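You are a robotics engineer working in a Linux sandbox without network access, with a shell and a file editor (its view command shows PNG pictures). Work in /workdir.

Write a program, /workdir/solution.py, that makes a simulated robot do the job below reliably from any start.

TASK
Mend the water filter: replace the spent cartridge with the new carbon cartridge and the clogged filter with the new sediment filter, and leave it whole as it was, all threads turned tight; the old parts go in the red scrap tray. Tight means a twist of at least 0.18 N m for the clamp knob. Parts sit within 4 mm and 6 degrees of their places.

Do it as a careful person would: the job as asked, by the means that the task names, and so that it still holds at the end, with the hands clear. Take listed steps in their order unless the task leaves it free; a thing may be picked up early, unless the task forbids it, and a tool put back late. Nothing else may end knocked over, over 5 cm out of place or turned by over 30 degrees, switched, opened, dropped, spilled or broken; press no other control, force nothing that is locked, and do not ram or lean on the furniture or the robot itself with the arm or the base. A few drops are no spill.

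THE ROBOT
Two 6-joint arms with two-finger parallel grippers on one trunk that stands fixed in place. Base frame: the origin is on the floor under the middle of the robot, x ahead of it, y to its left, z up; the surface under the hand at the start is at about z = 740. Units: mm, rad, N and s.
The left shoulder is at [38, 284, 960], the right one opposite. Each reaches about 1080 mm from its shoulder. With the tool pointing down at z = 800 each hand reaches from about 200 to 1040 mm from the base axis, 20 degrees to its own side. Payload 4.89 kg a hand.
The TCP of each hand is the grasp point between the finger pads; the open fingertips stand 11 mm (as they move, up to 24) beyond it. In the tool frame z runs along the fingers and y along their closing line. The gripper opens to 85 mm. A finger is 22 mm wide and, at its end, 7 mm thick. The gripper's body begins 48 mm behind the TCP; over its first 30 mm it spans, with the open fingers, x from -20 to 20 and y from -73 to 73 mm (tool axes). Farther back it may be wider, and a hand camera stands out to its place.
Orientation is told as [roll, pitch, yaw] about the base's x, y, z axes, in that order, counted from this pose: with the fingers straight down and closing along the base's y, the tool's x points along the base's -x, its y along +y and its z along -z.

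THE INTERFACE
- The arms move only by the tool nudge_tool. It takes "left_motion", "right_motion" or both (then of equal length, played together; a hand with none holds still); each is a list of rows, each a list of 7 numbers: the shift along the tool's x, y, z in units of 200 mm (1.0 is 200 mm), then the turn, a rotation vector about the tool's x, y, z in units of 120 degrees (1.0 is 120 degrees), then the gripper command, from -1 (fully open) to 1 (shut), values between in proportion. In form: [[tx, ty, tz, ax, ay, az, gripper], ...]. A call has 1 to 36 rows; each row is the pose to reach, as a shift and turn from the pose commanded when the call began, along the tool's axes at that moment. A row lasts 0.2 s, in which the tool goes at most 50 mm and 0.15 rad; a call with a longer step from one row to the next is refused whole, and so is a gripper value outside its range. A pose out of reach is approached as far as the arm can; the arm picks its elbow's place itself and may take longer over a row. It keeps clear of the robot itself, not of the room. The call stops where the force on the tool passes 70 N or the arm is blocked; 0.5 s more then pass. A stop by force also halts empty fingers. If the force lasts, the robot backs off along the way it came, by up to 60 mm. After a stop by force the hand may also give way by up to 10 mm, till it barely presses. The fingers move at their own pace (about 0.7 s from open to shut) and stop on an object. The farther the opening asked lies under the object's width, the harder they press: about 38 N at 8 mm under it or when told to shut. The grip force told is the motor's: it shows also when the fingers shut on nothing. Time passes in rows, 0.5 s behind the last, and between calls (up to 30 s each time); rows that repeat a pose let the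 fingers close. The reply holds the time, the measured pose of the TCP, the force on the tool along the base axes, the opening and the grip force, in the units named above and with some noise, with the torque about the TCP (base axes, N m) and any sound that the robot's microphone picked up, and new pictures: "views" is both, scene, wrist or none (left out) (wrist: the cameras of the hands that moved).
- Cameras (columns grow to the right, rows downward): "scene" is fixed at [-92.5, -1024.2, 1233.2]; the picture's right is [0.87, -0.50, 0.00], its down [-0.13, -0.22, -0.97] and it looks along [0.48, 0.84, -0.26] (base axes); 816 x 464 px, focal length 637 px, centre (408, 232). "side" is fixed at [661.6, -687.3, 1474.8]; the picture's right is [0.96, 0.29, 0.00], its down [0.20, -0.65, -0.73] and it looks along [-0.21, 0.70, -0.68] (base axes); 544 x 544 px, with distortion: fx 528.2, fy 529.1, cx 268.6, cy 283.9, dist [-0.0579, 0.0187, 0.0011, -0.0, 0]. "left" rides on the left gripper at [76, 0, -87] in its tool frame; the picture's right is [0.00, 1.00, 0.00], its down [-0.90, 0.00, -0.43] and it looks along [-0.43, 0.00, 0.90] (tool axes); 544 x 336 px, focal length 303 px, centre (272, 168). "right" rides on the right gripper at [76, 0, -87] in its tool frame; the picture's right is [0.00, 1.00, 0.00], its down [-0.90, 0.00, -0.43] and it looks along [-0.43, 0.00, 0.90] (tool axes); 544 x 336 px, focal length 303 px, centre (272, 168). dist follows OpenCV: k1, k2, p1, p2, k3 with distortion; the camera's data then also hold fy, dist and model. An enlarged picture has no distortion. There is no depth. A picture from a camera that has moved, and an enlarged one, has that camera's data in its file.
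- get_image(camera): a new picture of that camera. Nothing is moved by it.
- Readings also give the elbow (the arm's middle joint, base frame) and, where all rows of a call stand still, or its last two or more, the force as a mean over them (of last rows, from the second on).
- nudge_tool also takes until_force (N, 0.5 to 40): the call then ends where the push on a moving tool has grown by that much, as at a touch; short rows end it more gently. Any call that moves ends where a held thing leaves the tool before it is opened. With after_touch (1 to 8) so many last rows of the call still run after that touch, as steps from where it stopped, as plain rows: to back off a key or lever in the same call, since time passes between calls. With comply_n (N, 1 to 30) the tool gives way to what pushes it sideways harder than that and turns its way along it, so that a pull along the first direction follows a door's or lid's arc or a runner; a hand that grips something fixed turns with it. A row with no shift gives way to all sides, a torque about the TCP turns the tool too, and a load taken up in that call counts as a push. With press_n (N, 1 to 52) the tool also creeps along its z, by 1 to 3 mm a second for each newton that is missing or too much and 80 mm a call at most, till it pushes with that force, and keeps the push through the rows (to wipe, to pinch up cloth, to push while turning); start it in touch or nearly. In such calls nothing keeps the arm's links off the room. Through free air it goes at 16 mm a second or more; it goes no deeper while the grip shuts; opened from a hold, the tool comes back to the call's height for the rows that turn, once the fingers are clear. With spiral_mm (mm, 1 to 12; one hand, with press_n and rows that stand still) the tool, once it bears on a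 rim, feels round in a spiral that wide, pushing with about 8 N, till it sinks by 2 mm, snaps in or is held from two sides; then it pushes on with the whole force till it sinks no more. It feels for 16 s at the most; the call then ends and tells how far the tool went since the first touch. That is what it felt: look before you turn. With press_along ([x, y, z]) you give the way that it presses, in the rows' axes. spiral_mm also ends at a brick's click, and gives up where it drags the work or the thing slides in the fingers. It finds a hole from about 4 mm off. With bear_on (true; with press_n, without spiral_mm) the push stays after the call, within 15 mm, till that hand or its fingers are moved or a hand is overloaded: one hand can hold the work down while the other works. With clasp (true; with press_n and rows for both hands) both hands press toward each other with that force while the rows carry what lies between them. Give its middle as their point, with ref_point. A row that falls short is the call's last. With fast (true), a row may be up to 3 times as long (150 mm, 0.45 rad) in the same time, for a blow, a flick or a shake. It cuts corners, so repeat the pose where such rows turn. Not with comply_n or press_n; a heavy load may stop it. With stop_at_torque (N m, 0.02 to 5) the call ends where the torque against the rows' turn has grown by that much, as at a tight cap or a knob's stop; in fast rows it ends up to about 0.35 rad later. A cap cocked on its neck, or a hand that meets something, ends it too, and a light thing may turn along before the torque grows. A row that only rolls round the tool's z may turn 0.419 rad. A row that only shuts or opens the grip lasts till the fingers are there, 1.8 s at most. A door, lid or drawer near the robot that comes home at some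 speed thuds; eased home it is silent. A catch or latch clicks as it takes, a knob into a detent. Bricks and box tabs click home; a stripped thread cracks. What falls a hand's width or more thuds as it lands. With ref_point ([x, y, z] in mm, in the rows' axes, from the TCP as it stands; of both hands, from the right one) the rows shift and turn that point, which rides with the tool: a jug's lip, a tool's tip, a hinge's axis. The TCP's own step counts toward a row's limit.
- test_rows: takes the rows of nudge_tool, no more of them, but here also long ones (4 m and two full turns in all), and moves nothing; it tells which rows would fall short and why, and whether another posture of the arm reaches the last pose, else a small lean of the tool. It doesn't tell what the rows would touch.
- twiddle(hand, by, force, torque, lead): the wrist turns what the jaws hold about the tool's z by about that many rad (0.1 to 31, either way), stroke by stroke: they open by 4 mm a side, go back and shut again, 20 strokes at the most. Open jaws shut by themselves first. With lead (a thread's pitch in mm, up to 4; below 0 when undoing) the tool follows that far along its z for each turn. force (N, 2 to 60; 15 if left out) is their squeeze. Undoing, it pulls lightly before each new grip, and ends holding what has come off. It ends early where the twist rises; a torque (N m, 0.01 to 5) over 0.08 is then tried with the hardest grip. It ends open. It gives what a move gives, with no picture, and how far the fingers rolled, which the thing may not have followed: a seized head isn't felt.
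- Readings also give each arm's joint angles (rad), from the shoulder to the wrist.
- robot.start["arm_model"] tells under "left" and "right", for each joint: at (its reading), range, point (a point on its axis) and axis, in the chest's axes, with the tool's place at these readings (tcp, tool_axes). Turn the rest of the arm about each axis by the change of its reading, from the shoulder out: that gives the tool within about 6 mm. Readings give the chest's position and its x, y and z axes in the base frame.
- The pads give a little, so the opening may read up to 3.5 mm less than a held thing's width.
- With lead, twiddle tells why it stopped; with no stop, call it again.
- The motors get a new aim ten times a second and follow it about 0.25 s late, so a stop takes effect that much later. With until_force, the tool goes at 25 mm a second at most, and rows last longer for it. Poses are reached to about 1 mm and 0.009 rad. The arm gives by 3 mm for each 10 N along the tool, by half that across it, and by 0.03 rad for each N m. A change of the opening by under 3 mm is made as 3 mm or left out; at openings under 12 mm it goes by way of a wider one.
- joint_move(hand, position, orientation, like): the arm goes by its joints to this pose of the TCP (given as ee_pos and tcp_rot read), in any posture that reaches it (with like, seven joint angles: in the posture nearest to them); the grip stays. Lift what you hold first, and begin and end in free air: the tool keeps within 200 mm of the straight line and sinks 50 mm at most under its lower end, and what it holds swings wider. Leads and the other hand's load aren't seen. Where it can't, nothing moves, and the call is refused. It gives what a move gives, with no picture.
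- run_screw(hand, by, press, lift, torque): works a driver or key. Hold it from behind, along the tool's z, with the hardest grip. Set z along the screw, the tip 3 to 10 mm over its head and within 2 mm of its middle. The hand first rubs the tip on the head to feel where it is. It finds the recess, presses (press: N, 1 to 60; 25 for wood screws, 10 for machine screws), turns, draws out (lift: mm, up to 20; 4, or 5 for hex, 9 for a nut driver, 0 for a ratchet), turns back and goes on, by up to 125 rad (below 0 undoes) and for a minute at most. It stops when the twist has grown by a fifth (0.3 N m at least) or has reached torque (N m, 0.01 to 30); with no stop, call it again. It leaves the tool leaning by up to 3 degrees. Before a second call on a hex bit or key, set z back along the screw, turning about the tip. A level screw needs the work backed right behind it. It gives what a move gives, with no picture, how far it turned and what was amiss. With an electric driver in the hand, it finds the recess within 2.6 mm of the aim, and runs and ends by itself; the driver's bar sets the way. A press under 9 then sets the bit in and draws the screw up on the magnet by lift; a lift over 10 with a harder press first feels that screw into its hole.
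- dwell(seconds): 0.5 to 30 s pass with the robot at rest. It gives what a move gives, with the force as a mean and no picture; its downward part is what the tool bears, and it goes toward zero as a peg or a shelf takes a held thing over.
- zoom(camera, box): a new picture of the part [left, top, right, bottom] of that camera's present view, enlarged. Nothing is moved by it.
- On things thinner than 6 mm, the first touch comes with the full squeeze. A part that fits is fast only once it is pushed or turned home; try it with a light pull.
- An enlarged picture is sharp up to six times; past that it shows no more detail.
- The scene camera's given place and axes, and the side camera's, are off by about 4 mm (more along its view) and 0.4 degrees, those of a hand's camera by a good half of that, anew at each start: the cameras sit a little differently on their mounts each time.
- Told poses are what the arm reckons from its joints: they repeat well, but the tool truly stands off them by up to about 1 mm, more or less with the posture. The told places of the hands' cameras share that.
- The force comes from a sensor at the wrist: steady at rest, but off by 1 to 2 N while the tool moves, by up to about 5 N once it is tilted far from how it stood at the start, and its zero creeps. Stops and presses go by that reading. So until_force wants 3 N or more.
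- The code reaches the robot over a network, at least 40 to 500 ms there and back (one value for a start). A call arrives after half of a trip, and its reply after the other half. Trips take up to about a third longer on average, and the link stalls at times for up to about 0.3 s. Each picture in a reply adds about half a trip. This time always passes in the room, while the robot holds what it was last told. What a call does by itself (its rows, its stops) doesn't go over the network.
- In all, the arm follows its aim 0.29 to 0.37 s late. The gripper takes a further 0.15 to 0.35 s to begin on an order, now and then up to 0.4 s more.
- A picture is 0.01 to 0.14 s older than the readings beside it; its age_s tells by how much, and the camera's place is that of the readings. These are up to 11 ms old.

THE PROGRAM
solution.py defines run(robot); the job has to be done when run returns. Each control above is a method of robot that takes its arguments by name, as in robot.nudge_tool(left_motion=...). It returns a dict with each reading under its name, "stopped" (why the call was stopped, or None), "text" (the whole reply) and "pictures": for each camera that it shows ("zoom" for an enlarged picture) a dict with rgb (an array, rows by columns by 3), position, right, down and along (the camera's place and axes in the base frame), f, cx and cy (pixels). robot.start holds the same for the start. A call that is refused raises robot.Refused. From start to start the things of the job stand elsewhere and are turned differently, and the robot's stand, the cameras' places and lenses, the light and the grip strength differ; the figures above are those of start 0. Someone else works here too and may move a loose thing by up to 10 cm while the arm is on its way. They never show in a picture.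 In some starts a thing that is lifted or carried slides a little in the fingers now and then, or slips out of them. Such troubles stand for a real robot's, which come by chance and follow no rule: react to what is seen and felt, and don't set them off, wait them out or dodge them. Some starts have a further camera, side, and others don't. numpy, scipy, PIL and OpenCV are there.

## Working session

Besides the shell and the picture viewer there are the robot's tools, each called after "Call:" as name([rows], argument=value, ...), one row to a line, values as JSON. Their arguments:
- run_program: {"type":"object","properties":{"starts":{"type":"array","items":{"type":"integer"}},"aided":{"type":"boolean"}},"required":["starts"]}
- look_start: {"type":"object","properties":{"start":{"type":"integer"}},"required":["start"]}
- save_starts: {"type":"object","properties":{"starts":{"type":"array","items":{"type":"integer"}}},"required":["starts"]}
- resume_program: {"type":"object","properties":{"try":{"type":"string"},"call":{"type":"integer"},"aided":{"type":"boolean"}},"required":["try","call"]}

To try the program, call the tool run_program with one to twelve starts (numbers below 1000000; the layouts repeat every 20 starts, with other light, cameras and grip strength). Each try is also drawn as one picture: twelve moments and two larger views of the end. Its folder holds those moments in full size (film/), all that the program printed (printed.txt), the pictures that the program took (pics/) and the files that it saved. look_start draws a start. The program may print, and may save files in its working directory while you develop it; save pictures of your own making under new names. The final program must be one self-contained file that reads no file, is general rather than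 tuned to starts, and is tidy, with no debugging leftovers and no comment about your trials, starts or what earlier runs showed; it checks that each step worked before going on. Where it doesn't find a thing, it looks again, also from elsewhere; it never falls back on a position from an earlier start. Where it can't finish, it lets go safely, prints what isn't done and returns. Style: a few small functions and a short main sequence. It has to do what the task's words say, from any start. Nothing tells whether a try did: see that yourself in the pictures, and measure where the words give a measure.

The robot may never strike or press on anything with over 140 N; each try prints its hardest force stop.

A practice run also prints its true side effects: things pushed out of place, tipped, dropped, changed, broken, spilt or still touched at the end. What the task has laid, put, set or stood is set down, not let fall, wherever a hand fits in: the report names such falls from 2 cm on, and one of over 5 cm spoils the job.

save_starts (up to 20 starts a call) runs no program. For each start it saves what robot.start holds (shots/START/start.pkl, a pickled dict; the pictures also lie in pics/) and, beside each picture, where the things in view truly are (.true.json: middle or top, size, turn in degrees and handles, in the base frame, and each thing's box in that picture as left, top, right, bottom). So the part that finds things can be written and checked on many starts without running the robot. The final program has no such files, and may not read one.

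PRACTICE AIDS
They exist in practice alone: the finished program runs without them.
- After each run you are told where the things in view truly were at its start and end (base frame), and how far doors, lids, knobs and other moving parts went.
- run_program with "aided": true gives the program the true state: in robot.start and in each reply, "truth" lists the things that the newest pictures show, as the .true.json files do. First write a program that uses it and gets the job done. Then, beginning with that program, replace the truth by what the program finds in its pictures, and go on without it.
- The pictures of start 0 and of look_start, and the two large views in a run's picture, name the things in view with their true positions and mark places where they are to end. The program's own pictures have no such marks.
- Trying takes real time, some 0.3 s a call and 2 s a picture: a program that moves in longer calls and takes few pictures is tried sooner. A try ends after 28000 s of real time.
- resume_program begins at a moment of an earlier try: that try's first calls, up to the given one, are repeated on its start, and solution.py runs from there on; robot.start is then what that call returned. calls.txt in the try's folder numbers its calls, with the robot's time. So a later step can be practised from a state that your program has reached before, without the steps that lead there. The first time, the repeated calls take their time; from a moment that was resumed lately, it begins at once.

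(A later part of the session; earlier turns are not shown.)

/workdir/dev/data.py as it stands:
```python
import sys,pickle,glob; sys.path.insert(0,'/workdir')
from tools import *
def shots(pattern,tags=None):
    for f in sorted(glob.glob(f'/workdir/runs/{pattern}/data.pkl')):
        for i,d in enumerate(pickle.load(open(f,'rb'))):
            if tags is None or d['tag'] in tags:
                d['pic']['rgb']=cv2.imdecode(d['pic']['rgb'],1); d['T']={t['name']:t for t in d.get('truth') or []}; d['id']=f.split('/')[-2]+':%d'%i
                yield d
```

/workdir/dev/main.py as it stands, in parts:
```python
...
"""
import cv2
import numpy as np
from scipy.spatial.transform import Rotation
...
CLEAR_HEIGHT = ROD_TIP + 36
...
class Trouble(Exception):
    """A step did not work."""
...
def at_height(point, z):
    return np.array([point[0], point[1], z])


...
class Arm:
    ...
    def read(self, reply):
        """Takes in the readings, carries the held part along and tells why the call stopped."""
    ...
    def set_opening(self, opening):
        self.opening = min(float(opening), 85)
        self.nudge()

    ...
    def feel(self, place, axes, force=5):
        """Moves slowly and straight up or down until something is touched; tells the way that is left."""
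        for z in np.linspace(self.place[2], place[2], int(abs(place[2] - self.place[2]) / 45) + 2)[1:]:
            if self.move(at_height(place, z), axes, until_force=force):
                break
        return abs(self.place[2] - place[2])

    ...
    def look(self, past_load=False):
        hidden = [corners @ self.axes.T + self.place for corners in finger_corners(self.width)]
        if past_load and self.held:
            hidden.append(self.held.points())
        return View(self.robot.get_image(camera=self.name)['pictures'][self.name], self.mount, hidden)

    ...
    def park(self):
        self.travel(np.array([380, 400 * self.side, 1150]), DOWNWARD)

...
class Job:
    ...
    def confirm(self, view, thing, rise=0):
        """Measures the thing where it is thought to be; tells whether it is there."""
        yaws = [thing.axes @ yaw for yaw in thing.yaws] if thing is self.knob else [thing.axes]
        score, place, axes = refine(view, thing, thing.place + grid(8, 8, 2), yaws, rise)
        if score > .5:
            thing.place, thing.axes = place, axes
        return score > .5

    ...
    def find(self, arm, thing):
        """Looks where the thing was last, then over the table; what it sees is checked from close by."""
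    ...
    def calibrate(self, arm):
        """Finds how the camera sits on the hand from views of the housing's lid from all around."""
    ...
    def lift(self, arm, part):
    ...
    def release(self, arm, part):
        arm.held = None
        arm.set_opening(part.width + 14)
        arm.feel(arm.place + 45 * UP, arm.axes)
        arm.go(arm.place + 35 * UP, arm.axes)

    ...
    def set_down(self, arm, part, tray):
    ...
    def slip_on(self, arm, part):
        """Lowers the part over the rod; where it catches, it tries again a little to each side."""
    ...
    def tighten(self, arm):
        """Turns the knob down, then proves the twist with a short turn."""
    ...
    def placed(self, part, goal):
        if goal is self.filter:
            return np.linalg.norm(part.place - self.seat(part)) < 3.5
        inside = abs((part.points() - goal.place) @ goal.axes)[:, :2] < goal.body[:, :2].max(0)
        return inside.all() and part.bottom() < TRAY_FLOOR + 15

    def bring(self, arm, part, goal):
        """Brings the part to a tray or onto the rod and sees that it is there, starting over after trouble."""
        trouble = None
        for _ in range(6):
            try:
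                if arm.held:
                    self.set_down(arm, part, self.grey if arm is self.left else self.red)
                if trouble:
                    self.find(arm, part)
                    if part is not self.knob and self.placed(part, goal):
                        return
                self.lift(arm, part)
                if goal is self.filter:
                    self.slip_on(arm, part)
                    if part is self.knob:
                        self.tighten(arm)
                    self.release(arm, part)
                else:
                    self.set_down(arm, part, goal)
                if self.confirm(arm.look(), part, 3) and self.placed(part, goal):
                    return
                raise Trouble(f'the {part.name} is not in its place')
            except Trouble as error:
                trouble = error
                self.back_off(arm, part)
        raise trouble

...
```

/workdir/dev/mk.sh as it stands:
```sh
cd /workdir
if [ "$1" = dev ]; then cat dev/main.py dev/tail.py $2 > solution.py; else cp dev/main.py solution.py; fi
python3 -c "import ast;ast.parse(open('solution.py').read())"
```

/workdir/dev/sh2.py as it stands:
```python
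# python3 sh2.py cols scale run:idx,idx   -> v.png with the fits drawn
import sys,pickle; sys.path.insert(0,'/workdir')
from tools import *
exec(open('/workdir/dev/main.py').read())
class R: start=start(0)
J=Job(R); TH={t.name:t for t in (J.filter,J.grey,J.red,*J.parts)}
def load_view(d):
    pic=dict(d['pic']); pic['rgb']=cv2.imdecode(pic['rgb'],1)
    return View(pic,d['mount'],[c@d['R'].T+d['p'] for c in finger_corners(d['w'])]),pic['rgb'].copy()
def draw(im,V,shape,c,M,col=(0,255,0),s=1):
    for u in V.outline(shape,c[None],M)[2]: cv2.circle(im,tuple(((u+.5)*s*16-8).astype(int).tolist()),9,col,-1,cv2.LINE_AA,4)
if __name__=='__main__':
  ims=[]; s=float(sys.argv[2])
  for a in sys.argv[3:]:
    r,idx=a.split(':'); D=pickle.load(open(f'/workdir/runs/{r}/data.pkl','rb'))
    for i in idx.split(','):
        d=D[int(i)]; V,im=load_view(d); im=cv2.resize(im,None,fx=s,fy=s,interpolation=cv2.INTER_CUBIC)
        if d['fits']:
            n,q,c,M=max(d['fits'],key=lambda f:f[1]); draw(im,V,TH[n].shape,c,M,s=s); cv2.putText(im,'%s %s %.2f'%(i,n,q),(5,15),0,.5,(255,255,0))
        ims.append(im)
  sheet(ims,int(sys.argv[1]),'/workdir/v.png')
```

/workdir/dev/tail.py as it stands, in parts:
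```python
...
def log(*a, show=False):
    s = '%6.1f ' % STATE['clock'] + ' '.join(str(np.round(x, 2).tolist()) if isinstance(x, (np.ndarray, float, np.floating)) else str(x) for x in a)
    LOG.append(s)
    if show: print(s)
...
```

View /workdir/start0/pics/000_side.png

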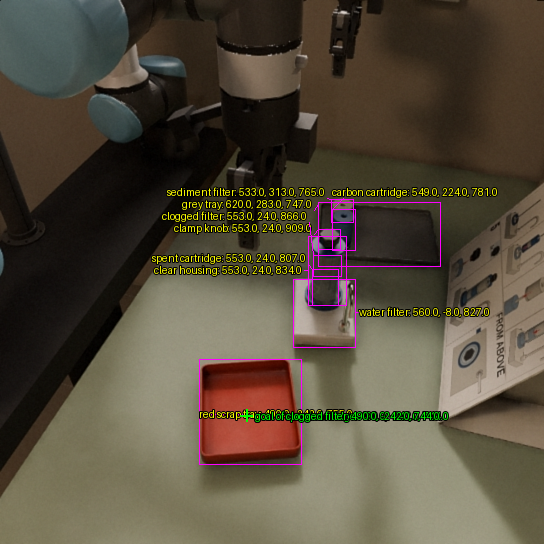

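```bash
cd /workdir/dev; python3 - <<'E'
from data import *
for r in ('011_start15','011_start16','011_start17'):
    last=None
    for d in shots(r):
        t=d['T'].get('carbon cartridge')
        if t and (t['centre'],t['yaw'])!=last and t['centre'][2]<783: last=(t['centre'],t['yaw']); print(d['id'],d['tag'],last,t['tilt'],d['p'].round())
E
```

```text
011_start15:0 survey ([488.0, 222.0, 781.0], -83.0) 0 [ 520. -150. 1150.]
011_start15:41 zpre carbon cartridge ([538.0, 241.0, 781.0], -78.0) 0 [488. 222. 875.]
011_start15:46 grip ([538.0, 241.0, 782.0], -78.0) 0 [538. 241. 794.]
011_start16:0 survey ([544.0, 253.0, 781.0], -101.0) 0 [ 519. -150. 1149.]
011_start16:40 pre carbon cartridge ([585.0, 264.0, 781.0], -100.0) 0 [544. 253. 874.]
011_start16:44 grip ([586.0, 264.0, 781.0], -100.0) 0 [585. 264. 795.]
011_start17:0 survey ([609.0, 266.0, 781.0], -92.0) 0 [ 520. -150. 1149.]
011_start17:42 grip ([657.0, 297.0, 781.0], -86.0) 0 [609. 266. 794.]
```

```bash
cd /workdir; python3 - <<'E'
s=open('dev/main.py').read()
a=s.index("    def bring(self, arm, part, goal):")
s=s[:a]+'''    def put(self, arm, part, goal):
        if goal is not self.filter:
            return self.set_down(arm, part, goal)
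        self.slip_on(arm, part)
        if part is self.knob:
            self.tighten(arm)
        self.release(arm, part)

    def back_off(self, arm):
        """After trouble: gets clear of everything and sets down what the hand still holds."""
        if not arm.held:
            arm.set_opening(max(arm.opening, arm.width + 14))
        arm.feel(at_height(arm.place, max(arm.place[2], CLEAR_HEIGHT)), arm.axes, 12)
        if arm.held:
            self.set_down(arm, arm.held, self.grey if arm is self.left else self.red)

    def bring(self, arm, part, goal):
        """Brings the part to a tray or onto the rod and sees that it is there, starting over after trouble."""
        trouble = None
        for _ in range(6):
            try:
                if trouble:
                    self.back_off(arm)
                    self.find(arm, part)
                    if part is not self.knob and self.placed(part, goal):
                        return
                self.lift(arm, part)
                self.put(arm, part, goal)
                if self.confirm(arm.look(), part, 3) and self.placed(part, goal):
                    return
                raise Trouble(f'the {part.name} is not in its place')
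            except Trouble as error:
                trouble = error
        raise trouble

    # The steps of the job

    def survey(self):
        self.left.park()
        self.calibrate(self.right)
        self.find(self.right, self.red)
        self.right.park()
        self.calibrate(self.left)
        for thing in (self.grey, self.carbon, self.sediment):
            self.find(self.left, thing)

    def open_filter(self):
        for part in (self.knob, self.housing):
            self.bring(self.left, part, self.grey)
        self.left.park()

    def scrap_old_parts(self):
        for part in (self.clogged, self.spent):
            self.bring(self.right, part, self.red)
        self.right.park()

    def fit_new_parts(self):
        for part in (self.carbon, self.sediment):
            self.bring(self.left, part, self.filter)

    def close_filter(self):
        for part in (self.housing, self.knob):
            self.bring(self.left, part, self.filter)
        self.left.park()

    def give_up(self):
        for arm in (self.left, self.right):
            with suppress(Trouble):
                self.back_off(arm)
                arm.park()


def run(robot):
    job = Job(robot)
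    steps = [job.survey, job.open_filter, job.scrap_old_parts, job.fit_new_parts, job.close_filter]
    try:
        while steps:
            steps[0]()
            steps.pop(0)
        print('The filter is mended.')
    except (Trouble, robot.Refused) as trouble:
        job.give_up()
        print(f'Not done, because {trouble}:', ', '.join(step.__name__.replace('_', ' ') for step in steps))
'''
s=s.replace("import cv2\n","from contextlib import suppress\n\nimport cv2\n")
open('dev/main.py','w').write(s)
E
sh dev/mk.sh dev; cd dev; python3 sh2.py 3 .9 015_start0:40,45,36,41,31,61
```

```text
(no output)
```

View /workdir/v.png

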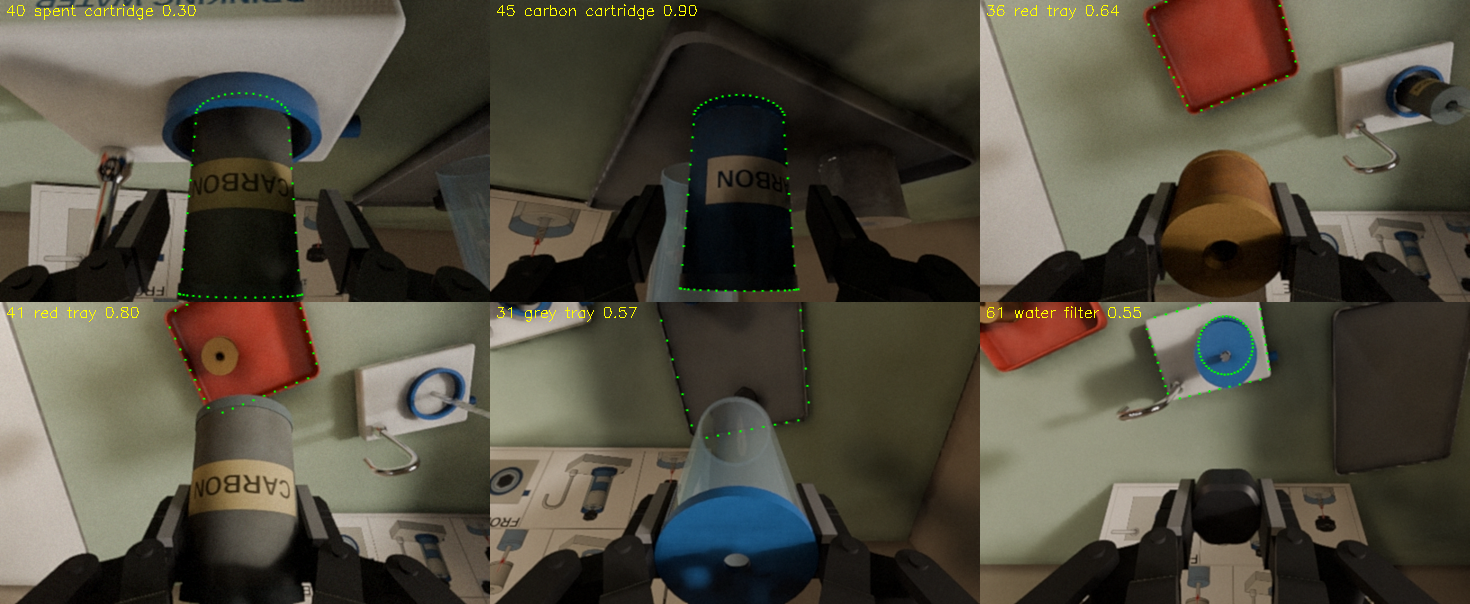

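Call:
run_program(starts=[21,22,23,24,26,34,35,37,38,39], aided=true)

```text
start 21: the program ran to its end; ended at 871 s after 318 calls; force stops 0; side effects: none; picture: runs/016_start21/film.png
truly, at the start (base frame, mm): water filter middle [598.0, -40.0, 827.0], turned -134.0 degrees; carbon cartridge middle [567.0, 223.0, 781.0], turned -115.0 degrees; sediment filter middle [605.0, 305.0, 765.0], turned -115.0 degrees; clear housing middle [621.0, -16.0, 834.0], turned -134.0 degrees; clamp knob middle [621.0, -16.0, 909.0], turned -134.0 degrees; spent cartridge middle [621.0, -16.0, 807.0], turned -134.0 degrees; clogged filter middle [621.0, -16.0, 866.0], turned -134.0 degrees; filter scrap top [572.0, -288.0, 744.0], turned -57.0 degrees; red scrap tray middle [572.0, -288.0, 755.0], turned -57.0 degrees; grey tray middle [658.0, 230.0, 747.0], turned -115.0 degrees
truly, at the end (base frame, mm): water filter middle [598.0, -39.0, 827.0], turned -134.0 degrees; carbon cartridge middle [622.0, -17.0, 807.0], turned -158.0 degrees; sediment filter middle [621.0, -16.0, 866.0], turned -94.0 degrees; clear housing middle [621.0, -16.0, 834.0], turned -140.0 degrees; clamp knob middle [621.0, -16.0, 909.0], turned -156.0 degrees; spent cartridge middle [553.0, -258.0, 781.0], turned -136.0 degrees; clogged filter middle [592.0, -318.0, 765.0], turned 172.0 degrees; filter scrap top [572.0, -288.0, 744.0], turned -57.0 degrees
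 636.1 TROUBLE the clamp knob is not where it was
The filter is mended.

start 22: the program ran to its end; ended at 656 s after 304 calls; force stops 0; side effects: filter housing is still touched; picture: runs/016_start22/film.png
truly, at the start (base frame, mm): water filter middle [445.0, 45.0, 827.0], turned -93.0 degrees; carbon cartridge middle [547.0, 251.0, 781.0], turned -93.0 degrees; sediment filter middle [552.0, 340.0, 765.0], turned -93.0 degrees; clear housing middle [447.0, 77.0, 834.0], turned -93.0 degrees; clamp knob middle [447.0, 77.0, 909.0], turned -93.0 degrees; spent cartridge middle [447.0, 77.0, 807.0], turned -93.0 degrees; clogged filter middle [447.0, 77.0, 866.0], turned -93.0 degrees; filter scrap top [488.0, -256.0, 744.0], turned -111.0 degrees; red scrap tray middle [488.0, -256.0, 755.0], turned -111.0 degrees; grey tray middle [629.0, 291.0, 747.0], turned -93.0 degrees
truly, at the end (base frame, mm): water filter middle [445.0, 45.0, 827.0], turned -93.0 degrees; carbon cartridge middle [547.0, 251.0, 781.0], turned -93.0 degrees; sediment filter middle [552.0, 340.0, 765.0], turned -93.0 degrees; clear housing middle [816.0, 56.0, 1054.0], turned -81.0 degrees; clamp knob middle [706.0, 287.0, 755.0], turned -78.0 degrees; spent cartridge middle [447.0, 77.0, 807.0], turned -93.0 degrees; clogged filter middle [447.0, 77.0, 866.0], turned -93.0 degrees; filter scrap top [488.0, -256.0, 744.0], turned -111.0 degrees; leaflet middle [872.0, -64.0, 873.0], turned -93.0 degrees; red scrap tray middle [488.0, -256.0, 755.0], turned -111.0 degrees
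 401.4 TROUBLE the left arm did not get to its place
 442.0 TROUBLE the left arm did not get to its place
 479.6 TROUBLE the left arm did not get to its place
 521.0 TROUBLE the left arm did not get to its place
 571.6 TROUBLE the left arm did not get to its place
 613.1 TROUBLE the left arm did not get to its place
 654.0 TROUBLE the left arm did not get to its place
Not done, because the left arm did not get to its place: open filter, scrap old parts, fit new parts, close filter

start 23: the program ran to its end; ended at 1057 s after 406 calls; force stops 0; side effects: none; picture: runs/016_start23/film.png
truly, at the start (base frame, mm): water filter middle [576.0, -30.0, 827.0], turned -79.0 degrees; carbon cartridge middle [538.0, 224.0, 781.0], turned -101.0 degrees; sediment filter middle [554.0, 312.0, 765.0], turned -101.0 degrees; clear housing middle [569.0, 2.0, 834.0], turned -79.0 degrees; clamp knob middle [569.0, 2.0, 909.0], turned -79.0 degrees; spent cartridge middle [569.0, 2.0, 807.0], turned -79.0 degrees; clogged filter middle [569.0, 2.0, 866.0], turned -79.0 degrees; filter scrap top [581.0, -267.0, 744.0], turned -75.0 degrees; red scrap tray middle [581.0, -267.0, 755.0], turned -75.0 degrees; grey tray middle [625.0, 253.0, 747.0], turned -101.0 degrees; leaflet middle [878.0, -116.0, 873.0], turned -90.0 degrees
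truly, at the end (base frame, mm): water filter middle [576.0, -30.0, 827.0], turned -79.0 degrees; carbon cartridge middle [570.0, 3.0, 807.0], turned -137.0 degrees; sediment filter middle [569.0, 2.0, 866.0], turned -78.0 degrees; clear housing middle [570.0, 2.0, 834.0], turned -85.0 degrees; clamp knob middle [570.0, 2.0, 909.0], turned -98.0 degrees; spent cartridge middle [560.0, -234.0, 781.0], turned -133.0 degrees; clogged filter middle [591.0, -303.0, 765.0], turned 6.0 degrees; filter scrap top [581.0, -267.0, 744.0], turned -75.0 degrees
 719.1 TROUBLE the housing does not go on the rod
The filter is mended.

start 24: the program ran to its end; ended at 815 s after 314 calls; force stops 0; side effects: none; picture: runs/016_start24/film.png
truly, at the start (base frame, mm): water filter middle [561.0, -35.0, 827.0], turned -60.0 degrees; carbon cartridge middle [527.0, 196.0, 781.0], turned -85.0 degrees; sediment filter middle [519.0, 286.0, 765.0], turned -85.0 degrees; clear housing middle [545.0, -7.0, 834.0], turned -60.0 degrees; clamp knob middle [545.0, -7.0, 909.0], turned -60.0 degrees; spent cartridge middle [545.0, -7.0, 807.0], turned -60.0 degrees; clogged filter middle [545.0, -7.0, 866.0], turned -60.0 degrees; filter scrap top [561.0, -291.0, 744.0], turned -80.0 degrees; grey tray middle [603.0, 248.0, 747.0], turned -85.0 degrees; red scrap tray middle [561.0, -291.0, 755.0], turned -80.0 degrees
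truly, at the end (base frame, mm): water filter middle [561.0, -34.0, 827.0], turned -61.0 degrees; carbon cartridge middle [545.0, -5.0, 807.0], turned -62.0 degrees; sediment filter middle [545.0, -6.0, 866.0], turned -50.0 degrees; clear housing middle [544.0, -5.0, 834.0], turned -60.0 degrees; clamp knob middle [545.0, -6.0, 909.0], turned -101.0 degrees; spent cartridge middle [554.0, -255.0, 781.0], turned -126.0 degrees; clogged filter middle [568.0, -326.0, 765.0], turned 11.0 degrees; filter scrap top [561.0, -291.0, 744.0], turned -80.0 degrees
The filter is mended.

start 26: the program ran to its end; ended at 791 s after 443 calls; force stops 0; side effects: none; picture: runs/016_start26/film.png
truly, at the start (base frame, mm): water filter middle [704.0, -26.0, 827.0], turned -119.0 degrees; carbon cartridge middle [560.0, 203.0, 781.0], turned -78.0 degrees; sediment filter middle [541.0, 291.0, 765.0], turned -78.0 degrees; clear housing middle [720.0, 2.0, 834.0], turned -119.0 degrees; clamp knob middle [720.0, 2.0, 909.0], turned -119.0 degrees; spent cartridge middle [720.0, 2.0, 807.0], turned -119.0 degrees; clogged filter middle [720.0, 2.0, 866.0], turned -119.0 degrees; filter scrap top [687.0, -269.0, 744.0], turned -55.0 degrees; grey tray middle [629.0, 264.0, 747.0], turned -78.0 degrees
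truly, at the end (base frame, mm): water filter middle [704.0, -26.0, 827.0], turned -119.0 degrees; carbon cartridge middle [721.0, 2.0, 807.0], turned -144.0 degrees; sediment filter middle [580.0, 205.0, 765.0], turned -96.0 degrees; clear housing middle [621.0, 290.0, 808.0], turned -89.0 degrees; clamp knob middle [698.0, 276.0, 755.0], turned -132.0 degrees; spent cartridge middle [664.0, -240.0, 781.0], turned -129.0 degrees; clogged filter middle [708.0, -299.0, 765.0], turned 180.0 degrees; filter scrap top [687.0, -269.0, 744.0], turned -55.0 degrees
 320.5 TROUBLE the clamp knob is not in its place
 609.5 TROUBLE the sediment filter is not in its place
 687.2 TROUBLE the sediment filter does not go on the rod
 723.8 TROUBLE the sediment filter is not where it was
 741.6 TROUBLE the sediment filter is not where it was
 759.2 TROUBLE the sediment filter is not where it was
 776.6 TROUBLE the sediment filter is not where it was
Not done, because the sediment filter is not where it was: fit new parts, close filter

start 34: the program ran to its end; ended at 818 s after 314 calls; force stops 0; side effects: none; picture: runs/016_start34/film.png
truly, at the start (base frame, mm): water filter middle [702.0, -20.0, 827.0], turned -136.0 degrees; carbon cartridge middle [549.0, 215.0, 781.0], turned -84.0 degrees; sediment filter middle [539.0, 304.0, 765.0], turned -84.0 degrees; clear housing middle [725.0, 2.0, 834.0], turned -136.0 degrees; clamp knob middle [725.0, 2.0, 909.0], turned -136.0 degrees; spent cartridge middle [725.0, 2.0, 807.0], turned -136.0 degrees; clogged filter middle [725.0, 2.0, 866.0], turned -136.0 degrees; filter scrap top [641.0, -261.0, 744.0], turned -94.0 degrees; red scrap tray middle [641.0, -261.0, 755.0], turned -94.0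 degrees; grey tray middle [624.0, 268.0, 747.0], turned -84.0 degrees
truly, at the end (base frame, mm): water filter middle [702.0, -19.0, 827.0], turned -135.0 degrees; carbon cartridge middle [725.0, 3.0, 807.0], turned -161.0 degrees; sediment filter middle [725.0, 4.0, 866.0], turned -38.0 degrees; clear housing middle [725.0, 4.0, 834.0], turned -133.0 degrees; clamp knob middle [725.0, 4.0, 909.0], turned 43.0 degrees; spent cartridge middle [644.0, -225.0, 781.0], turned -31.0 degrees; clogged filter middle [630.0, -296.0, 765.0], turned -70.0 degrees; filter scrap top [641.0, -261.0, 744.0], turned -94.0 degrees
The filter is mended.

start 35: the program ran to its end; ended at 570 s after 242 calls; force stops 0; side effects: none; picture: runs/016_start35/film.png
truly, at the start (base frame, mm): water filter middle [526.0, 4.0, 827.0], turned -79.0 degrees; carbon cartridge middle [488.0, 222.0, 781.0], turned -83.0 degrees; sediment filter middle [478.0, 311.0, 765.0], turned -83.0 degrees; clear housing middle [519.0, 36.0, 834.0], turned -79.0 degrees; clamp knob middle [519.0, 36.0, 909.0], turned -79.0 degrees; spent cartridge middle [519.0, 36.0, 807.0], turned -79.0 degrees; clogged filter middle [519.0, 36.0, 866.0], turned -79.0 degrees; filter scrap top [544.0, -224.0, 744.0], turned -102.0 degrees; red scrap tray middle [544.0, -224.0, 755.0], turned -102.0 degrees; leaflet middle [801.0, -81.0, 873.0], turned -77.0 degrees; grey tray middle [563.0, 276.0, 747.0], turned -83.0 degrees
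truly, at the end (base frame, mm): water filter middle [526.0, 4.0, 827.0], turned -79.0 degrees; carbon cartridge middle [488.0, 222.0, 781.0], turned -83.0 degrees; sediment filter middle [478.0, 311.0, 765.0], turned -83.0 degrees; clear housing middle [560.0, 305.0, 808.0], turned -85.0 degrees; clamp knob middle [637.0, 281.0, 755.0], turned -78.0 degrees; spent cartridge middle [558.0, -191.0, 781.0], turned -82.0 degrees; clogged filter middle [527.0, -258.0, 765.0], turned -18.0 degrees; filter scrap top [544.0, -224.0, 744.0], turned -102.0 degrees
 442.1 TROUBLE something is in the way on the red tray
 461.2 TROUBLE something is in the way on the red tray
 480.7 TROUBLE something is in the way on the red tray
 500.0 TROUBLE something is in the way on the red tray
 519.3 TROUBLE something is in the way on the red tray
 538.6 TROUBLE something is in the way on the red tray
Not done, because something is in the way on the red tray: scrap old parts, fit new parts, close filter

start 37: the program ran to its end; ended at 47 s after 31 calls; force stops 0; side effects: none; picture: runs/016_start37/film.png
truly, at the start (base frame, mm): water filter middle [757.0, 35.0, 827.0], turned -120.0 degrees; carbon cartridge middle [609.0, 266.0, 781.0], turned -92.0 degrees; sediment filter middle [612.0, 356.0, 765.0], turned -92.0 degrees; clear housing middle [774.0, 63.0, 834.0], turned -120.0 degrees; clamp knob middle [774.0, 63.0, 909.0], turned -120.0 degrees; spent cartridge middle [774.0, 63.0, 807.0], turned -120.0 degrees; clogged filter middle [774.0, 63.0, 866.0], turned -120.0 degrees; filter scrap top [678.0, -245.0, 744.0], turned -99.0 degrees; red scrap tray middle [678.0, -245.0, 755.0], turned -99.0 degrees
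truly, at the end (base frame, mm): water filter middle [757.0, 35.0, 827.0], turned -120.0 degrees; carbon cartridge middle [609.0, 266.0, 781.0], turned -92.0 degrees; sediment filter middle [612.0, 356.0, 765.0], turned -92.0 degrees; clear housing middle [774.0, 63.0, 834.0], turned -120.0 degrees; clamp knob middle [774.0, 63.0, 909.0], turned -120.0 degrees; spent cartridge middle [774.0, 63.0, 807.0], turned -120.0 degrees; clogged filter middle [774.0, 63.0, 866.0], turned -120.0 degrees; filter scrap top [678.0, -245.0, 744.0], turned -99.0 degrees; leaflet middle [980.0, -80.0, 873.0], turned -90.0 degrees; grey tray middle [691.0, 308.0, 747.0], turned -92.0 degrees
  37.3 TROUBLE the right arm did not get to its place
  46.6 TROUBLE the right arm did not get to its place
Not done, because the right arm did not get to its place: survey, open filter, scrap old parts, fit new parts, close filter

start 38: the program ran to its end; ended at 967 s after 359 calls; force stops 0; side effects: none; picture: runs/016_start38/film.png
truly, at the start (base frame, mm): water filter middle [646.0, -24.0, 827.0], turned -22.0 degrees; carbon cartridge middle [585.0, 145.0, 781.0], turned -93.0 degrees; sediment filter middle [589.0, 235.0, 765.0], turned -93.0 degrees; clear housing middle [616.0, -12.0, 834.0], turned -22.0 degrees; clamp knob middle [616.0, -12.0, 909.0], turned -22.0 degrees; spent cartridge middle [616.0, -12.0, 807.0], turned -22.0 degrees; clogged filter middle [616.0, -12.0, 866.0], turned -22.0 degrees; filter scrap top [579.0, -236.0, 744.0], turned -98.0 degrees; grey tray middle [667.0, 187.0, 747.0], turned -93.0 degrees; red scrap tray middle [579.0, -236.0, 755.0], turned -98.0 degrees
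truly, at the end (base frame, mm): water filter middle [646.0, -24.0, 827.0], turned -23.0 degrees; carbon cartridge middle [615.0, -12.0, 807.0], turned -142.0 degrees; sediment filter middle [615.0, -12.0, 866.0], turned -85.0 degrees; clear housing middle [616.0, -11.0, 834.0], turned -23.0 degrees; clamp knob middle [616.0, -12.0, 909.0], turned -36.0 degrees; spent cartridge middle [581.0, -200.0, 781.0], turned 22.0 degrees; clogged filter middle [573.0, -270.0, 765.0], turned 31.0 degrees; filter scrap top [579.0, -236.0, 744.0], turned -98.0 degrees
 462.3    stop right stopped in row 2 (right hand): the held thing left the tool; the comma [616.0, -10.3, 889.9] [-1.1, -0.5, 0.2]
 462.3 TROUBLE the spent cartridge slipped out of the fingers
 478.6 TROUBLE the spent cartridge is not where it was
 604.5 TROUBLE the grip on the sediment filter failed
 723.7 TROUBLE the clamp knob is not where it was
The filter is mended.

start 39: the program ran to its end; ended at 1098 s after 606 calls; force stops 0; side effects: none; picture: runs/016_start39/film.png
truly, at the start (base frame, mm): water filter middle [628.0, -44.0, 827.0], turned -66.0 degrees; carbon cartridge middle [587.0, 227.0, 781.0], turned -100.0 degrees; sediment filter middle [603.0, 316.0, 765.0], turned -100.0 degrees; clear housing middle [615.0, -15.0, 834.0], turned -66.0 degrees; clamp knob middle [615.0, -15.0, 909.0], turned -66.0 degrees; spent cartridge middle [615.0, -15.0, 807.0], turned -66.0 degrees; clogged filter middle [615.0, -15.0, 866.0], turned -66.0 degrees; filter scrap top [669.0, -310.0, 744.0], turned -57.0 degrees; red scrap tray middle [669.0, -310.0, 755.0], turned -57.0 degrees
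truly, at the end (base frame, mm): water filter middle [628.0, -44.0, 827.0], turned -66.0 degrees; carbon cartridge middle [614.0, -15.0, 807.0], turned -144.0 degrees; sediment filter middle [615.0, -16.0, 866.0], turned -77.0 degrees; clear housing middle [614.0, -15.0, 834.0], turned -65.0 degrees; clamp knob middle [615.0, -14.0, 909.0], turned -103.0 degrees; spent cartridge middle [651.0, -281.0, 781.0], turned -112.0 degrees; clogged filter middle [688.0, -341.0, 765.0], turned -120.0 degrees; filter scrap top [669.0, -310.0, 744.0], turned -57.0 degrees
 523.6 TROUBLE the sediment filter is not in its place
 595.2 TROUBLE the sediment filter does not go on the rod
 665.4 TROUBLE the sediment filter is not in its place
 731.2 TROUBLE the sediment filter is not in its place
 774.5 TROUBLE the sediment filter is not in its place
 862.1 TROUBLE the clamp knob is not where it was
The filter is mended.
```

```bash
cd /workdir; cat > dev/lg.sh <<'E'
# lg.sh run t0 t1
awk -v a=$2 -v b=$3 '$1>=a && $1<=b' /workdir/runs/$1/log.txt | sed 's/ax \[-\?0.0, -\?0.0, 1.0\] //; s/ tilt 0//; s/stopped in row . (.* hand): the force on the tool changed by as mu[a-z]*/touch/; s/  */ /g' | cut -c1-150
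E
echo 22; sh dev/lg.sh 016_start22 335 402; echo 37; sh dev/lg.sh 016_start37 0 50; echo 35;  sh dev/lg.sh 016_start35 418 462; echo 21; sh dev/lg.sh 016_start21 625 660
```

```text
22
 337.2 #29 housing q 0.8 [447.3, 77.13, 898.0] err [0.3, 0.1, 0.0]
 337.2 pose [447.3, 77.13, 878.0] heading -12.0 room 22.2
 347.9 #30 housing q 0.75 [447.51, 77.17, 898.0] err [0.5, 0.2, 0.0]
 350.1 took housing [447.5, 77.0, 878.1] w 57.2 F [0.1, -0.2, -0.1]
 364.2 #31 grey tray q 0.35 [636.8, 286.92, 754.0] err [7.8, -4.1, 0.0]
 366.1 #32 grey tray q 0.33 [624.78, 295.21, 754.0] err [-4.2, 4.2, 0.0]
 368.7 #33 grey tray q 0.26 [630.21, 286.87, 754.0] err [1.2, -4.1, 0.0]
 372.3 #34 grey tray q 0.72 [633.84, 291.62, 754.0] err [4.8, 0.6, 0.0]
 375.4 #35 grey tray q 0.22 [627.83, 279.97, 754.0] err [-1.2, -11.0, 0.0]
 380.1 #36 grey tray q 0.72 [631.71, 292.87, 754.0] 
 384.1 #37 grey tray q 0.26 [633.95, 284.38, 754.0] err [5.0, -6.6, 0.0]
 387.7 #38 grey tray q 0.33 [643.1, 279.4, 754.0] err [14.1, -11.6, 0.0]
 390.5 #39 grey tray q 0.21 [631.1, 282.37, 754.0] err [2.1, -8.6, 0.0]
 394.2 #40 grey tray q 0.49 [864.53, -139.99, 754.0] err [235.5, -431.0, 0.0]
 401.4 TROUBLE the left arm did not get to its place
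37
 4.5 #0 water filter q 0.21 [668.5, -260.29, 782.0] err [-104.7, -323.4, 0.0]
 10.4 #1 water filter q 0.69 [777.65, 63.36, 782.0] err [4.4, 0.2, 0.0]
 16.8 #2 water filter q 0.7 [777.13, 62.54, 782.0] err [3.9, -0.6, 0.0]
 16.8 found water filter [777.13, 62.54, 782.0] [0.0, 0.0, 1.0]
 31.7 #8 housing q 0.79 [774.08, 62.51, 898.0] err [0.1, -0.5, 0.0]
 31.7 mount right [-0.25, -2.42, -1.45, -0.19, -0.07, -0.02] err [0.8, -0.7, 0.0]
 37.3 TROUBLE the right arm did not get to its place
 46.6 TROUBLE the right arm did not get to its place
 46.6 cpu 6.7 pics 9
35
 419.3 #44 spent cartridge q 0.62 [520.21, 35.05, 845.0] err [1.2, -0.9, 0.5]
 421.4 took spent cartridge [519.3, 34.9, 821.5] w 45.6 F [-0.7, -0.2, 1.6]
 434.0 #45 red tray q 0.66 [544.23, -224.6, 770.0] err [0.2, -0.6, 0.0]
 434.0 pose [551.74, -189.64, 795.5] heading 54.11 room 17.9
 438.1 #46 slide spent cartridge top over tcp 12.35 z 902.65 err [-1.2, -0.2, 29.2] tilt 2
 442.1 stop right touch [552.6, -189.0, 835.7] [-0.2, 0.7, 1.8]
 442.1 TROUBLE something is in the way on the red tray
 452.9 #47 red tray q 0.62 [548.04, -225.5, 770.0] err [4.0, -1.5, 0.0]
 452.9 pose [555.41, -190.46, 806.65] heading 41.91 room 22.14
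 456.7 #48 slide spent cartridge top over tcp 10.79 z 912.29 err [0.3, 0.4, 27.8] tilt 1
 461.2 stop right touch [555.7, -190.2, 835.8] [-0.3, 0.4, 1.8]
 461.2 TROUBLE something is in the way on the red tray
21
 629.6 #58 housing q 0.71 [621.37, -16.1, 898.08] err [0.4, -0.1, 0.1]
 629.6 BROUGHT housing [0.23, -0.16, 0.08]
 629.6 pose [730.02, 199.75, 770.0] heading -18.4 room 35.0
 636.1 #59 clamp knob q 0.46 [726.58, 203.39, 766.1] ax [0.01, 0.0, 1.0] err [-2.4, 3.4, -0.4]
 636.1 TROUBLE the clamp knob is not where it was
 648.2 #60 clamp knob q 0.87 [729.47, 200.39, 767.0] err [0.5, 0.4, 0.5]
 648.2 #60 clamp knob q 0.26 [621.07, -17.13, 917.87] err [-107.9, -217.1, 151.4]
 651.1 #61 clamp knob q 0.63 [730.07, 201.02, 767.0] err [1.1, 1.0, 0.5]
 651.1 #61 clamp knob q 0.0 [621.14, -15.93, 919.0] err [-107.9, -215.9, 152.5]
 651.1 found clamp knob [730.07, 201.02, 767.0] [0.0, 0.0, 1.0]
 651.1 pose [730.07, 201.02, 771.0] heading -23.84 room 38.52
 655.0 #62 clamp knob q 0.7 [729.55, 200.03, 767.0] err [0.6, 0.0, 0.5]
 655.0 pose [729.55, 200.03, 771.0] heading -18.01 room 35.41
```

```bash
cd /workdir/dev; python3 sh2.py 3 .9 016_start22:31,32,33,34 016_start35:46,48 016_start21:59,28 016_start26:28
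```

```text
(no output)
```

View /workdir/v.png

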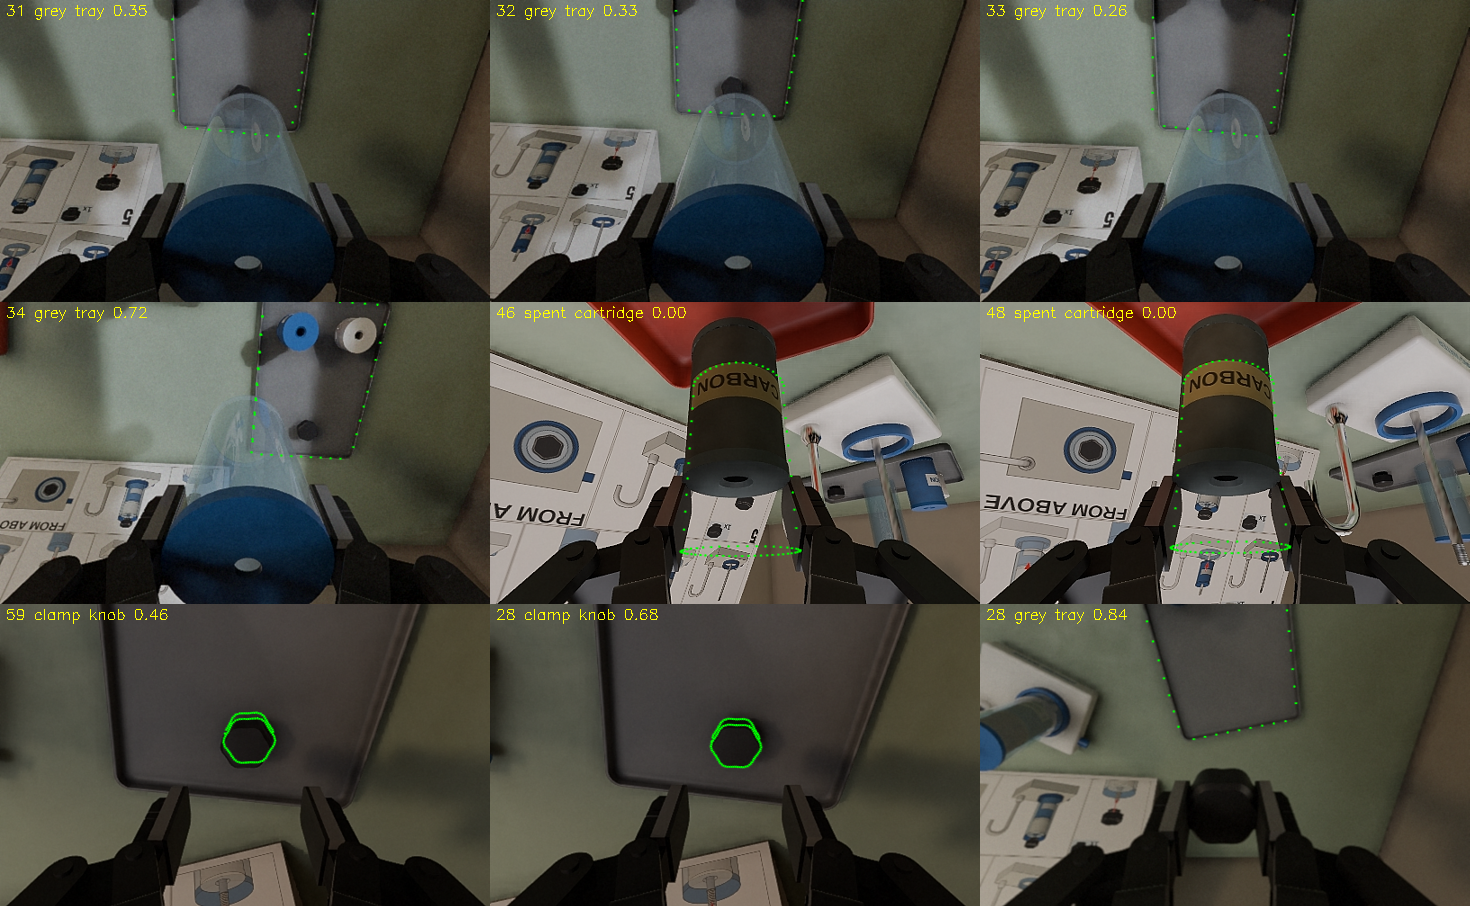

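```bash
cd /workdir; echo 23; sh dev/lg.sh 016_start23 575 760 | awk '!/touch/ || ++n<4'; echo 26; sh dev/lg.sh 016_start26 305 321;  sh dev/lg.sh 016_start26 575 742 | awk '!/touch/ || ++n<5' | grep -v " q 0.[0-2]" | head -70
```

```text
23
 585.3 #50 sediment filter q 0.74 [554.07, 312.79, 786.0] err [0.1, 0.8, 0.0]
 587.9 took sediment filter [554.4, 313.6, 774.0] w 46.0 F [0.2, -0.2, 0.3]
 595.4 #51 water filter q 0.8 [569.37, 2.66, 782.0] err [-0.4, 0.8, 0.0]
 595.4 pose [568.68, 2.89, 875.0] heading -18.0 room 40.07
 599.2 #52 slide sediment filter top over tcp 11.09 z 982.19 err [-0.3, 0.5, 0.2]
 612.5 stop left touch [569.0, 2.4, 875.1] [-0.3, 0.5, 1.3]
 612.5 on sediment filter [0.28, -0.51, -0.81] F [-0.3, 0.5, 1.3]
 619.8 #53 sediment filter q 0.9 [569.2, 2.89, 888.33] err [-0.8, 0.9, 1.3]
 619.8 BROUGHT sediment filter [-0.16, 0.22, 1.33]
 619.8 pose [623.06, 209.22, 853.26] heading -12.28 room 76.25
 626.5 #54 housing q 0.82 [622.73, 209.3, 873.26] ax [-0.01, -0.0, 1.0] err [-0.3, 1.3, 1.3]
 626.5 pose [622.9, 209.32, 853.26] heading -12.28 room 76.26
 637.9 #55 housing q 0.71 [622.31, 209.31, 873.26] ax [-0.01, -0.0, 1.0] err [-0.7, 1.3, 1.3]
 640.4 took housing [623.6, 209.2, 853.8] w 58.0 F [-0.8, -0.4, 0.9]
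 647.2 #56 water filter q 0.56 [575.95, 3.39, 782.0] err [6.2, 1.5, 0.0]
 647.2 pose [576.65, 3.22, 878.53] heading -12.23 room 33.49
 650.6 #57 slide housing top over tcp 19.14 z 1067.84 err [0.3, -0.1, 0.8] tilt 1
 661.2 stop left touch [576.1, 2.8, 995.8] [-0.1, 0.3, 1.7]
 661.2 #58 slide housing top over tcp 20.34 z 1016.14 err [0.3, -0.0, 1.1] tilt 1
 666.1 stop left touch [576.9, 2.9, 958.7] [-1.5, 0.0, 0.6]
 666.1 #59 slide housing top over tcp 21.73 z 980.43 err [1.6, 0.2, 2.4] tilt 3
 670.3 #60 slide housing top over tcp 23.1 z 965.3 err [1.5, 0.4, 4.3] tilt 4
 674.1 #61 slide housing top over tcp 18.16 z 953.26 err [1.6, -0.1, -0.7] tilt 4
 677.7 #62 slide housing top over tcp 17.66 z 947.46 err [2.0, 0.2, -1.5] tilt 4
 681.4 #63 slide housing top over tcp 18.01 z 941.51 err [1.5, 0.1, -0.5] tilt 4
 685.7 #64 slide housing top over tcp 16.75 z 921.05 err [2.0, -0.4, -2.0] tilt 4
 689.3 #65 slide housing top over tcp 16.68 z 919.38 err [2.3, 0.1, -1.6] tilt 4
 692.8 #66 slide housing top over tcp 17.72 z 919.42 err [2.0, -0.0, -0.6] tilt 4
 696.3 #67 slide housing top over tcp 17.86 z 919.46 err [0.7, 0.1, -0.5] tilt 4
 699.8 #68 slide housing top over tcp 17.48 z 918.88 err [1.4, 0.2, -1.1] tilt 4
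 703.3 #69 slide housing top over tcp 17.86 z 919.46 err [1.5, -1.0, -0.5] tilt 4
 706.7 #70 slide housing top over tcp 18.11 z 919.21 err [1.5, 0.2, -0.8] tilt 4
 710.2 #71 slide housing top over tcp 17.39 z 918.69 err [1.6, -0.1, -1.3] tilt 4
 713.6 #72 slide housing top over tcp 17.52 z 918.82 err [1.8, -0.3, -1.2] tilt 4
 717.2 #73 slide housing top over tcp 17.49 z 918.59 err [1.9, -0.0, -1.4] tilt 4
 719.1 TROUBLE the housing does not go on the rod
 727.3 #74 grey tray q 0.62 [627.09, 253.81, 754.0] err [2.1, 0.8, 0.0]
 727.3 pose [562.6, 311.93, 854.51] heading -17.89 room 78.07
 731.8 #75 slide housing top over tcp 17.51 z 967.01 err [1.5, 0.2, -1.0] tilt 4
 750.5 #76 housing q 0.87 [556.11, 314.13, 872.0] err [0.1, 1.1, 0.0]
 750.5 #76 housing q 0.12 [577.2, 3.4, 898.2] err [21.2, -309.6, 26.2]
 753.1 #77 housing q 0.79 [555.84, 313.34, 872.0] err [-0.2, 0.3, 0.0]
 753.1 #77 housing q 0.0 [575.95, 3.39, 896.0] err [20.0, -309.6, 24.0]
 753.1 found housing [555.84, 313.34, 872.0] [0.0, 0.0, 1.0]
 753.1 pose [555.84, 313.34, 852.0] heading -12.0 room 75.17
 757.5 #78 housing q 0.83 [555.5, 313.95, 872.0] err [-0.5, 1.0, 0.0]
 757.5 pose [555.5, 313.95, 852.0] heading -12.0 room 75.17
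26
 305.3 #28 grey tray q 0.84 [629.24, 260.6, 754.0] err [0.2, -3.4, 0.0]
 305.3 pose [702.96, 276.16, 777.5] heading -17.89 room 28.63
 308.2 #29 slide clamp knob top over tcp -5.04 z 866.76 err [-0.4, -0.3, 1.3] tilt 1
 314.9 stop left touch [703.5, 275.7, 773.3] [-0.4, 0.7, 1.0]
 320.5 #30 clamp knob q 0.41 [704.25, 273.79, 764.63] err [0.2, -2.2, -1.9]
 320.5 TROUBLE the clamp knob is not in its place
 582.0 #70 sediment filter q 0.45 [540.83, 290.96, 786.0] err [-0.2, -0.0, 0.0]
 583.7 took sediment filter [540.9, 290.6, 774.6] w 46.0 F [-0.5, 0.6, 1.2]
 590.6 #71 water filter q 0.82 [718.76, 2.18, 782.0] err [-1.0, -0.2, 0.0]
 590.6 pose [718.5, 2.34, 875.6] heading -36.0 room 22.39
 593.5 #72 slide sediment filter top over tcp 11.51 z 982.31 err [0.9, -0.1, 0.3]
 603.9 stop left touch [718.4, 2.3, 875.5] [0.1, 0.2, 1.2]
 603.9 on sediment filter [-0.1, -0.04, 0.01] F [0.1, 0.2, 1.2]
 609.5 #73 sediment filter q 0.77 [716.44, 3.67, 890.26] err [-1.6, 0.7, 3.3]
 609.5 TROUBLE the sediment filter is not in its place
 615.3 #74 sediment filter q 0.57 [708.02, -300.91, 786.0] err [-10.0, -303.9, -101.0]
 615.3 #74 sediment filter q 0.81 [715.03, 2.91, 897.03] err [-3.0, -0.1, 10.0]
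 617.1 #75 sediment filter q 0.4 [731.42, 7.43, 786.0] err [13.4, 4.4, -101.0]
 617.1 #75 sediment filter q 0.83 [715.64, 2.85, 891.6] err [-2.4, -0.1, 4.6]
 617.1 found sediment filter [715.64, 2.85, 891.6] [0.0, 0.0, 1.0]
 617.1 pose [715.64, 2.85, 879.6] heading -36.0 room 23.14
 620.0 #76 sediment filter q 0.82 [716.13, 3.91, 891.6] err [-1.9, 0.9, 4.6]
 620.0 pose [716.13, 3.91, 879.6] heading -36.0 room 23.74
 628.8 #77 sediment filter q 0.54 [715.78, 4.07, 891.6] err [-2.2, 1.1, 4.6]
 630.4 took sediment filter [716.5, 3.9, 880.0] w 46.0 F [-0.5, 0.3, 1.1]
 638.3 #78 water filter q 0.84 [718.73, 2.12, 782.0] err [-1.0, -0.3, 0.0]
 638.3 pose [718.97, 1.94, 875.4] heading -36.0 room 21.74
 641.2 #79 slide sediment filter top over tcp 10.09 z 981.19 err [-2.0, 1.5, 3.2]
 651.4 stop left touch [718.9, 2.2, 879.9] [-1.3, 0.9, 2.2]
 651.4 #80 slide sediment filter top over tcp 10.02 z 889.92 err [-1.4, 1.4, 2.9]
 653.7 stop left touch [719.2, 2.4, 879.9] [-1.0, 1.1, 1.3]
 653.7 #81 slide sediment filter top over tcp 10.39 z 890.29 err [-2.1, 1.6, 3.3]
 656.0 stop left touch [719.4, 2.4, 880.0] [-0.5, 1.1, 1.1]
 656.0 #82 slide sediment filter top over tcp 10.25 z 890.25 err [-1.8, 1.6, 3.2]
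 658.3 #83 slide sediment filter top over tcp 10.31 z 890.21 err [-1.7, 1.3, 3.2]
 660.6 #84 slide sediment filter top over tcp 10.28 z 890.18 err [-1.5, 1.5, 3.2]
 662.9 #85 slide sediment filter top over tcp 10.18 z 889.98 err [-1.6, 1.1, 3.0]
 665.2 #86 slide sediment filter top over tcp 10.05 z 889.95 err [-1.5, 1.2, 2.9]
 667.5 #87 slide sediment filter top over tcp 10.06 z 889.86 err [-1.8, 1.5, 2.9]
 669.9 #88 slide sediment filter top over tcp 9.92 z 889.82 err [-1.4, 0.8, 2.8]
 672.2 #89 slide sediment filter top over tcp 10.22 z 890.12 err [-1.7, 1.0, 3.1]
 674.5 #90 slide sediment filter top over tcp 10.84 z 890.74 err [-1.9, 1.4, 3.7]
 676.8 #91 slide sediment filter top over tcp 10.43 z 890.13 err [-2.2, 1.5, 3.1]
 679.2 #92 slide sediment filter top over tcp 10.02 z 889.82 err [-1.8, 1.4, 2.8]
 681.5 #93 slide sediment filter top over tcp 10.28 z 889.98 err [-2.0, 1.0, 3.0]
 683.8 #94 slide sediment filter top over tcp 10.3 z 889.9 err [-1.7, 1.2, 2.9]
 686.1 #95 slide sediment filter top over tcp 10.44 z 890.14 err [-1.4, 1.4, 3.1]
 687.2 TROUBLE the sediment filter does not go on the rod
 695.9 #96 grey tray q 0.55 [643.05, 266.18, 754.0] err [14.0, 2.2, 0.0]
 695.9 pose [579.46, 205.98, 775.56] heading -66.17 room 9.79
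 700.1 #97 slide sediment filter top over tcp 10.6 z 881.9 err [-1.4, 1.4, 3.9]
 717.9 #98 sediment filter q 0.63 [579.44, 203.78, 786.0] err [-0.6, -1.2, 0.0]
 719.7 #99 sediment filter q 0.6 [579.38, 203.96, 786.0] err [-0.6, -1.0, 0.0]
 719.7 found sediment filter [579.38, 203.96, 786.0] [0.0, 0.0, 1.0]
 719.7 pose [579.38, 203.96, 774.0] heading -60.0 room 6.11
 723.8 #100 sediment filter q 0.49 [579.05, 205.22, 786.0] err [-1.0, 0.2, 0.0]
 723.8 TROUBLE the sediment filter is not where it was
 735.5 #101 sediment filter q 0.64 [579.28, 203.81, 786.0] err [-0.7, -1.2, 0.0]
 737.3 #102 sediment filter q 0.65 [579.3, 204.31, 786.0] err [-0.7, -0.7, 0.0]
 737.3 found sediment filter [579.3, 204.31, 786.0] [0.0, 0.0, 1.0]
 737.3 pose [579.3, 204.31, 774.0] heading -60.0 room 6.04
 741.6 #103 sediment filter q 0.47 [579.87, 205.16, 786.0] err [-0.1, 0.2, 0.0]
 741.6 TROUBLE the sediment filter is not where it was
```

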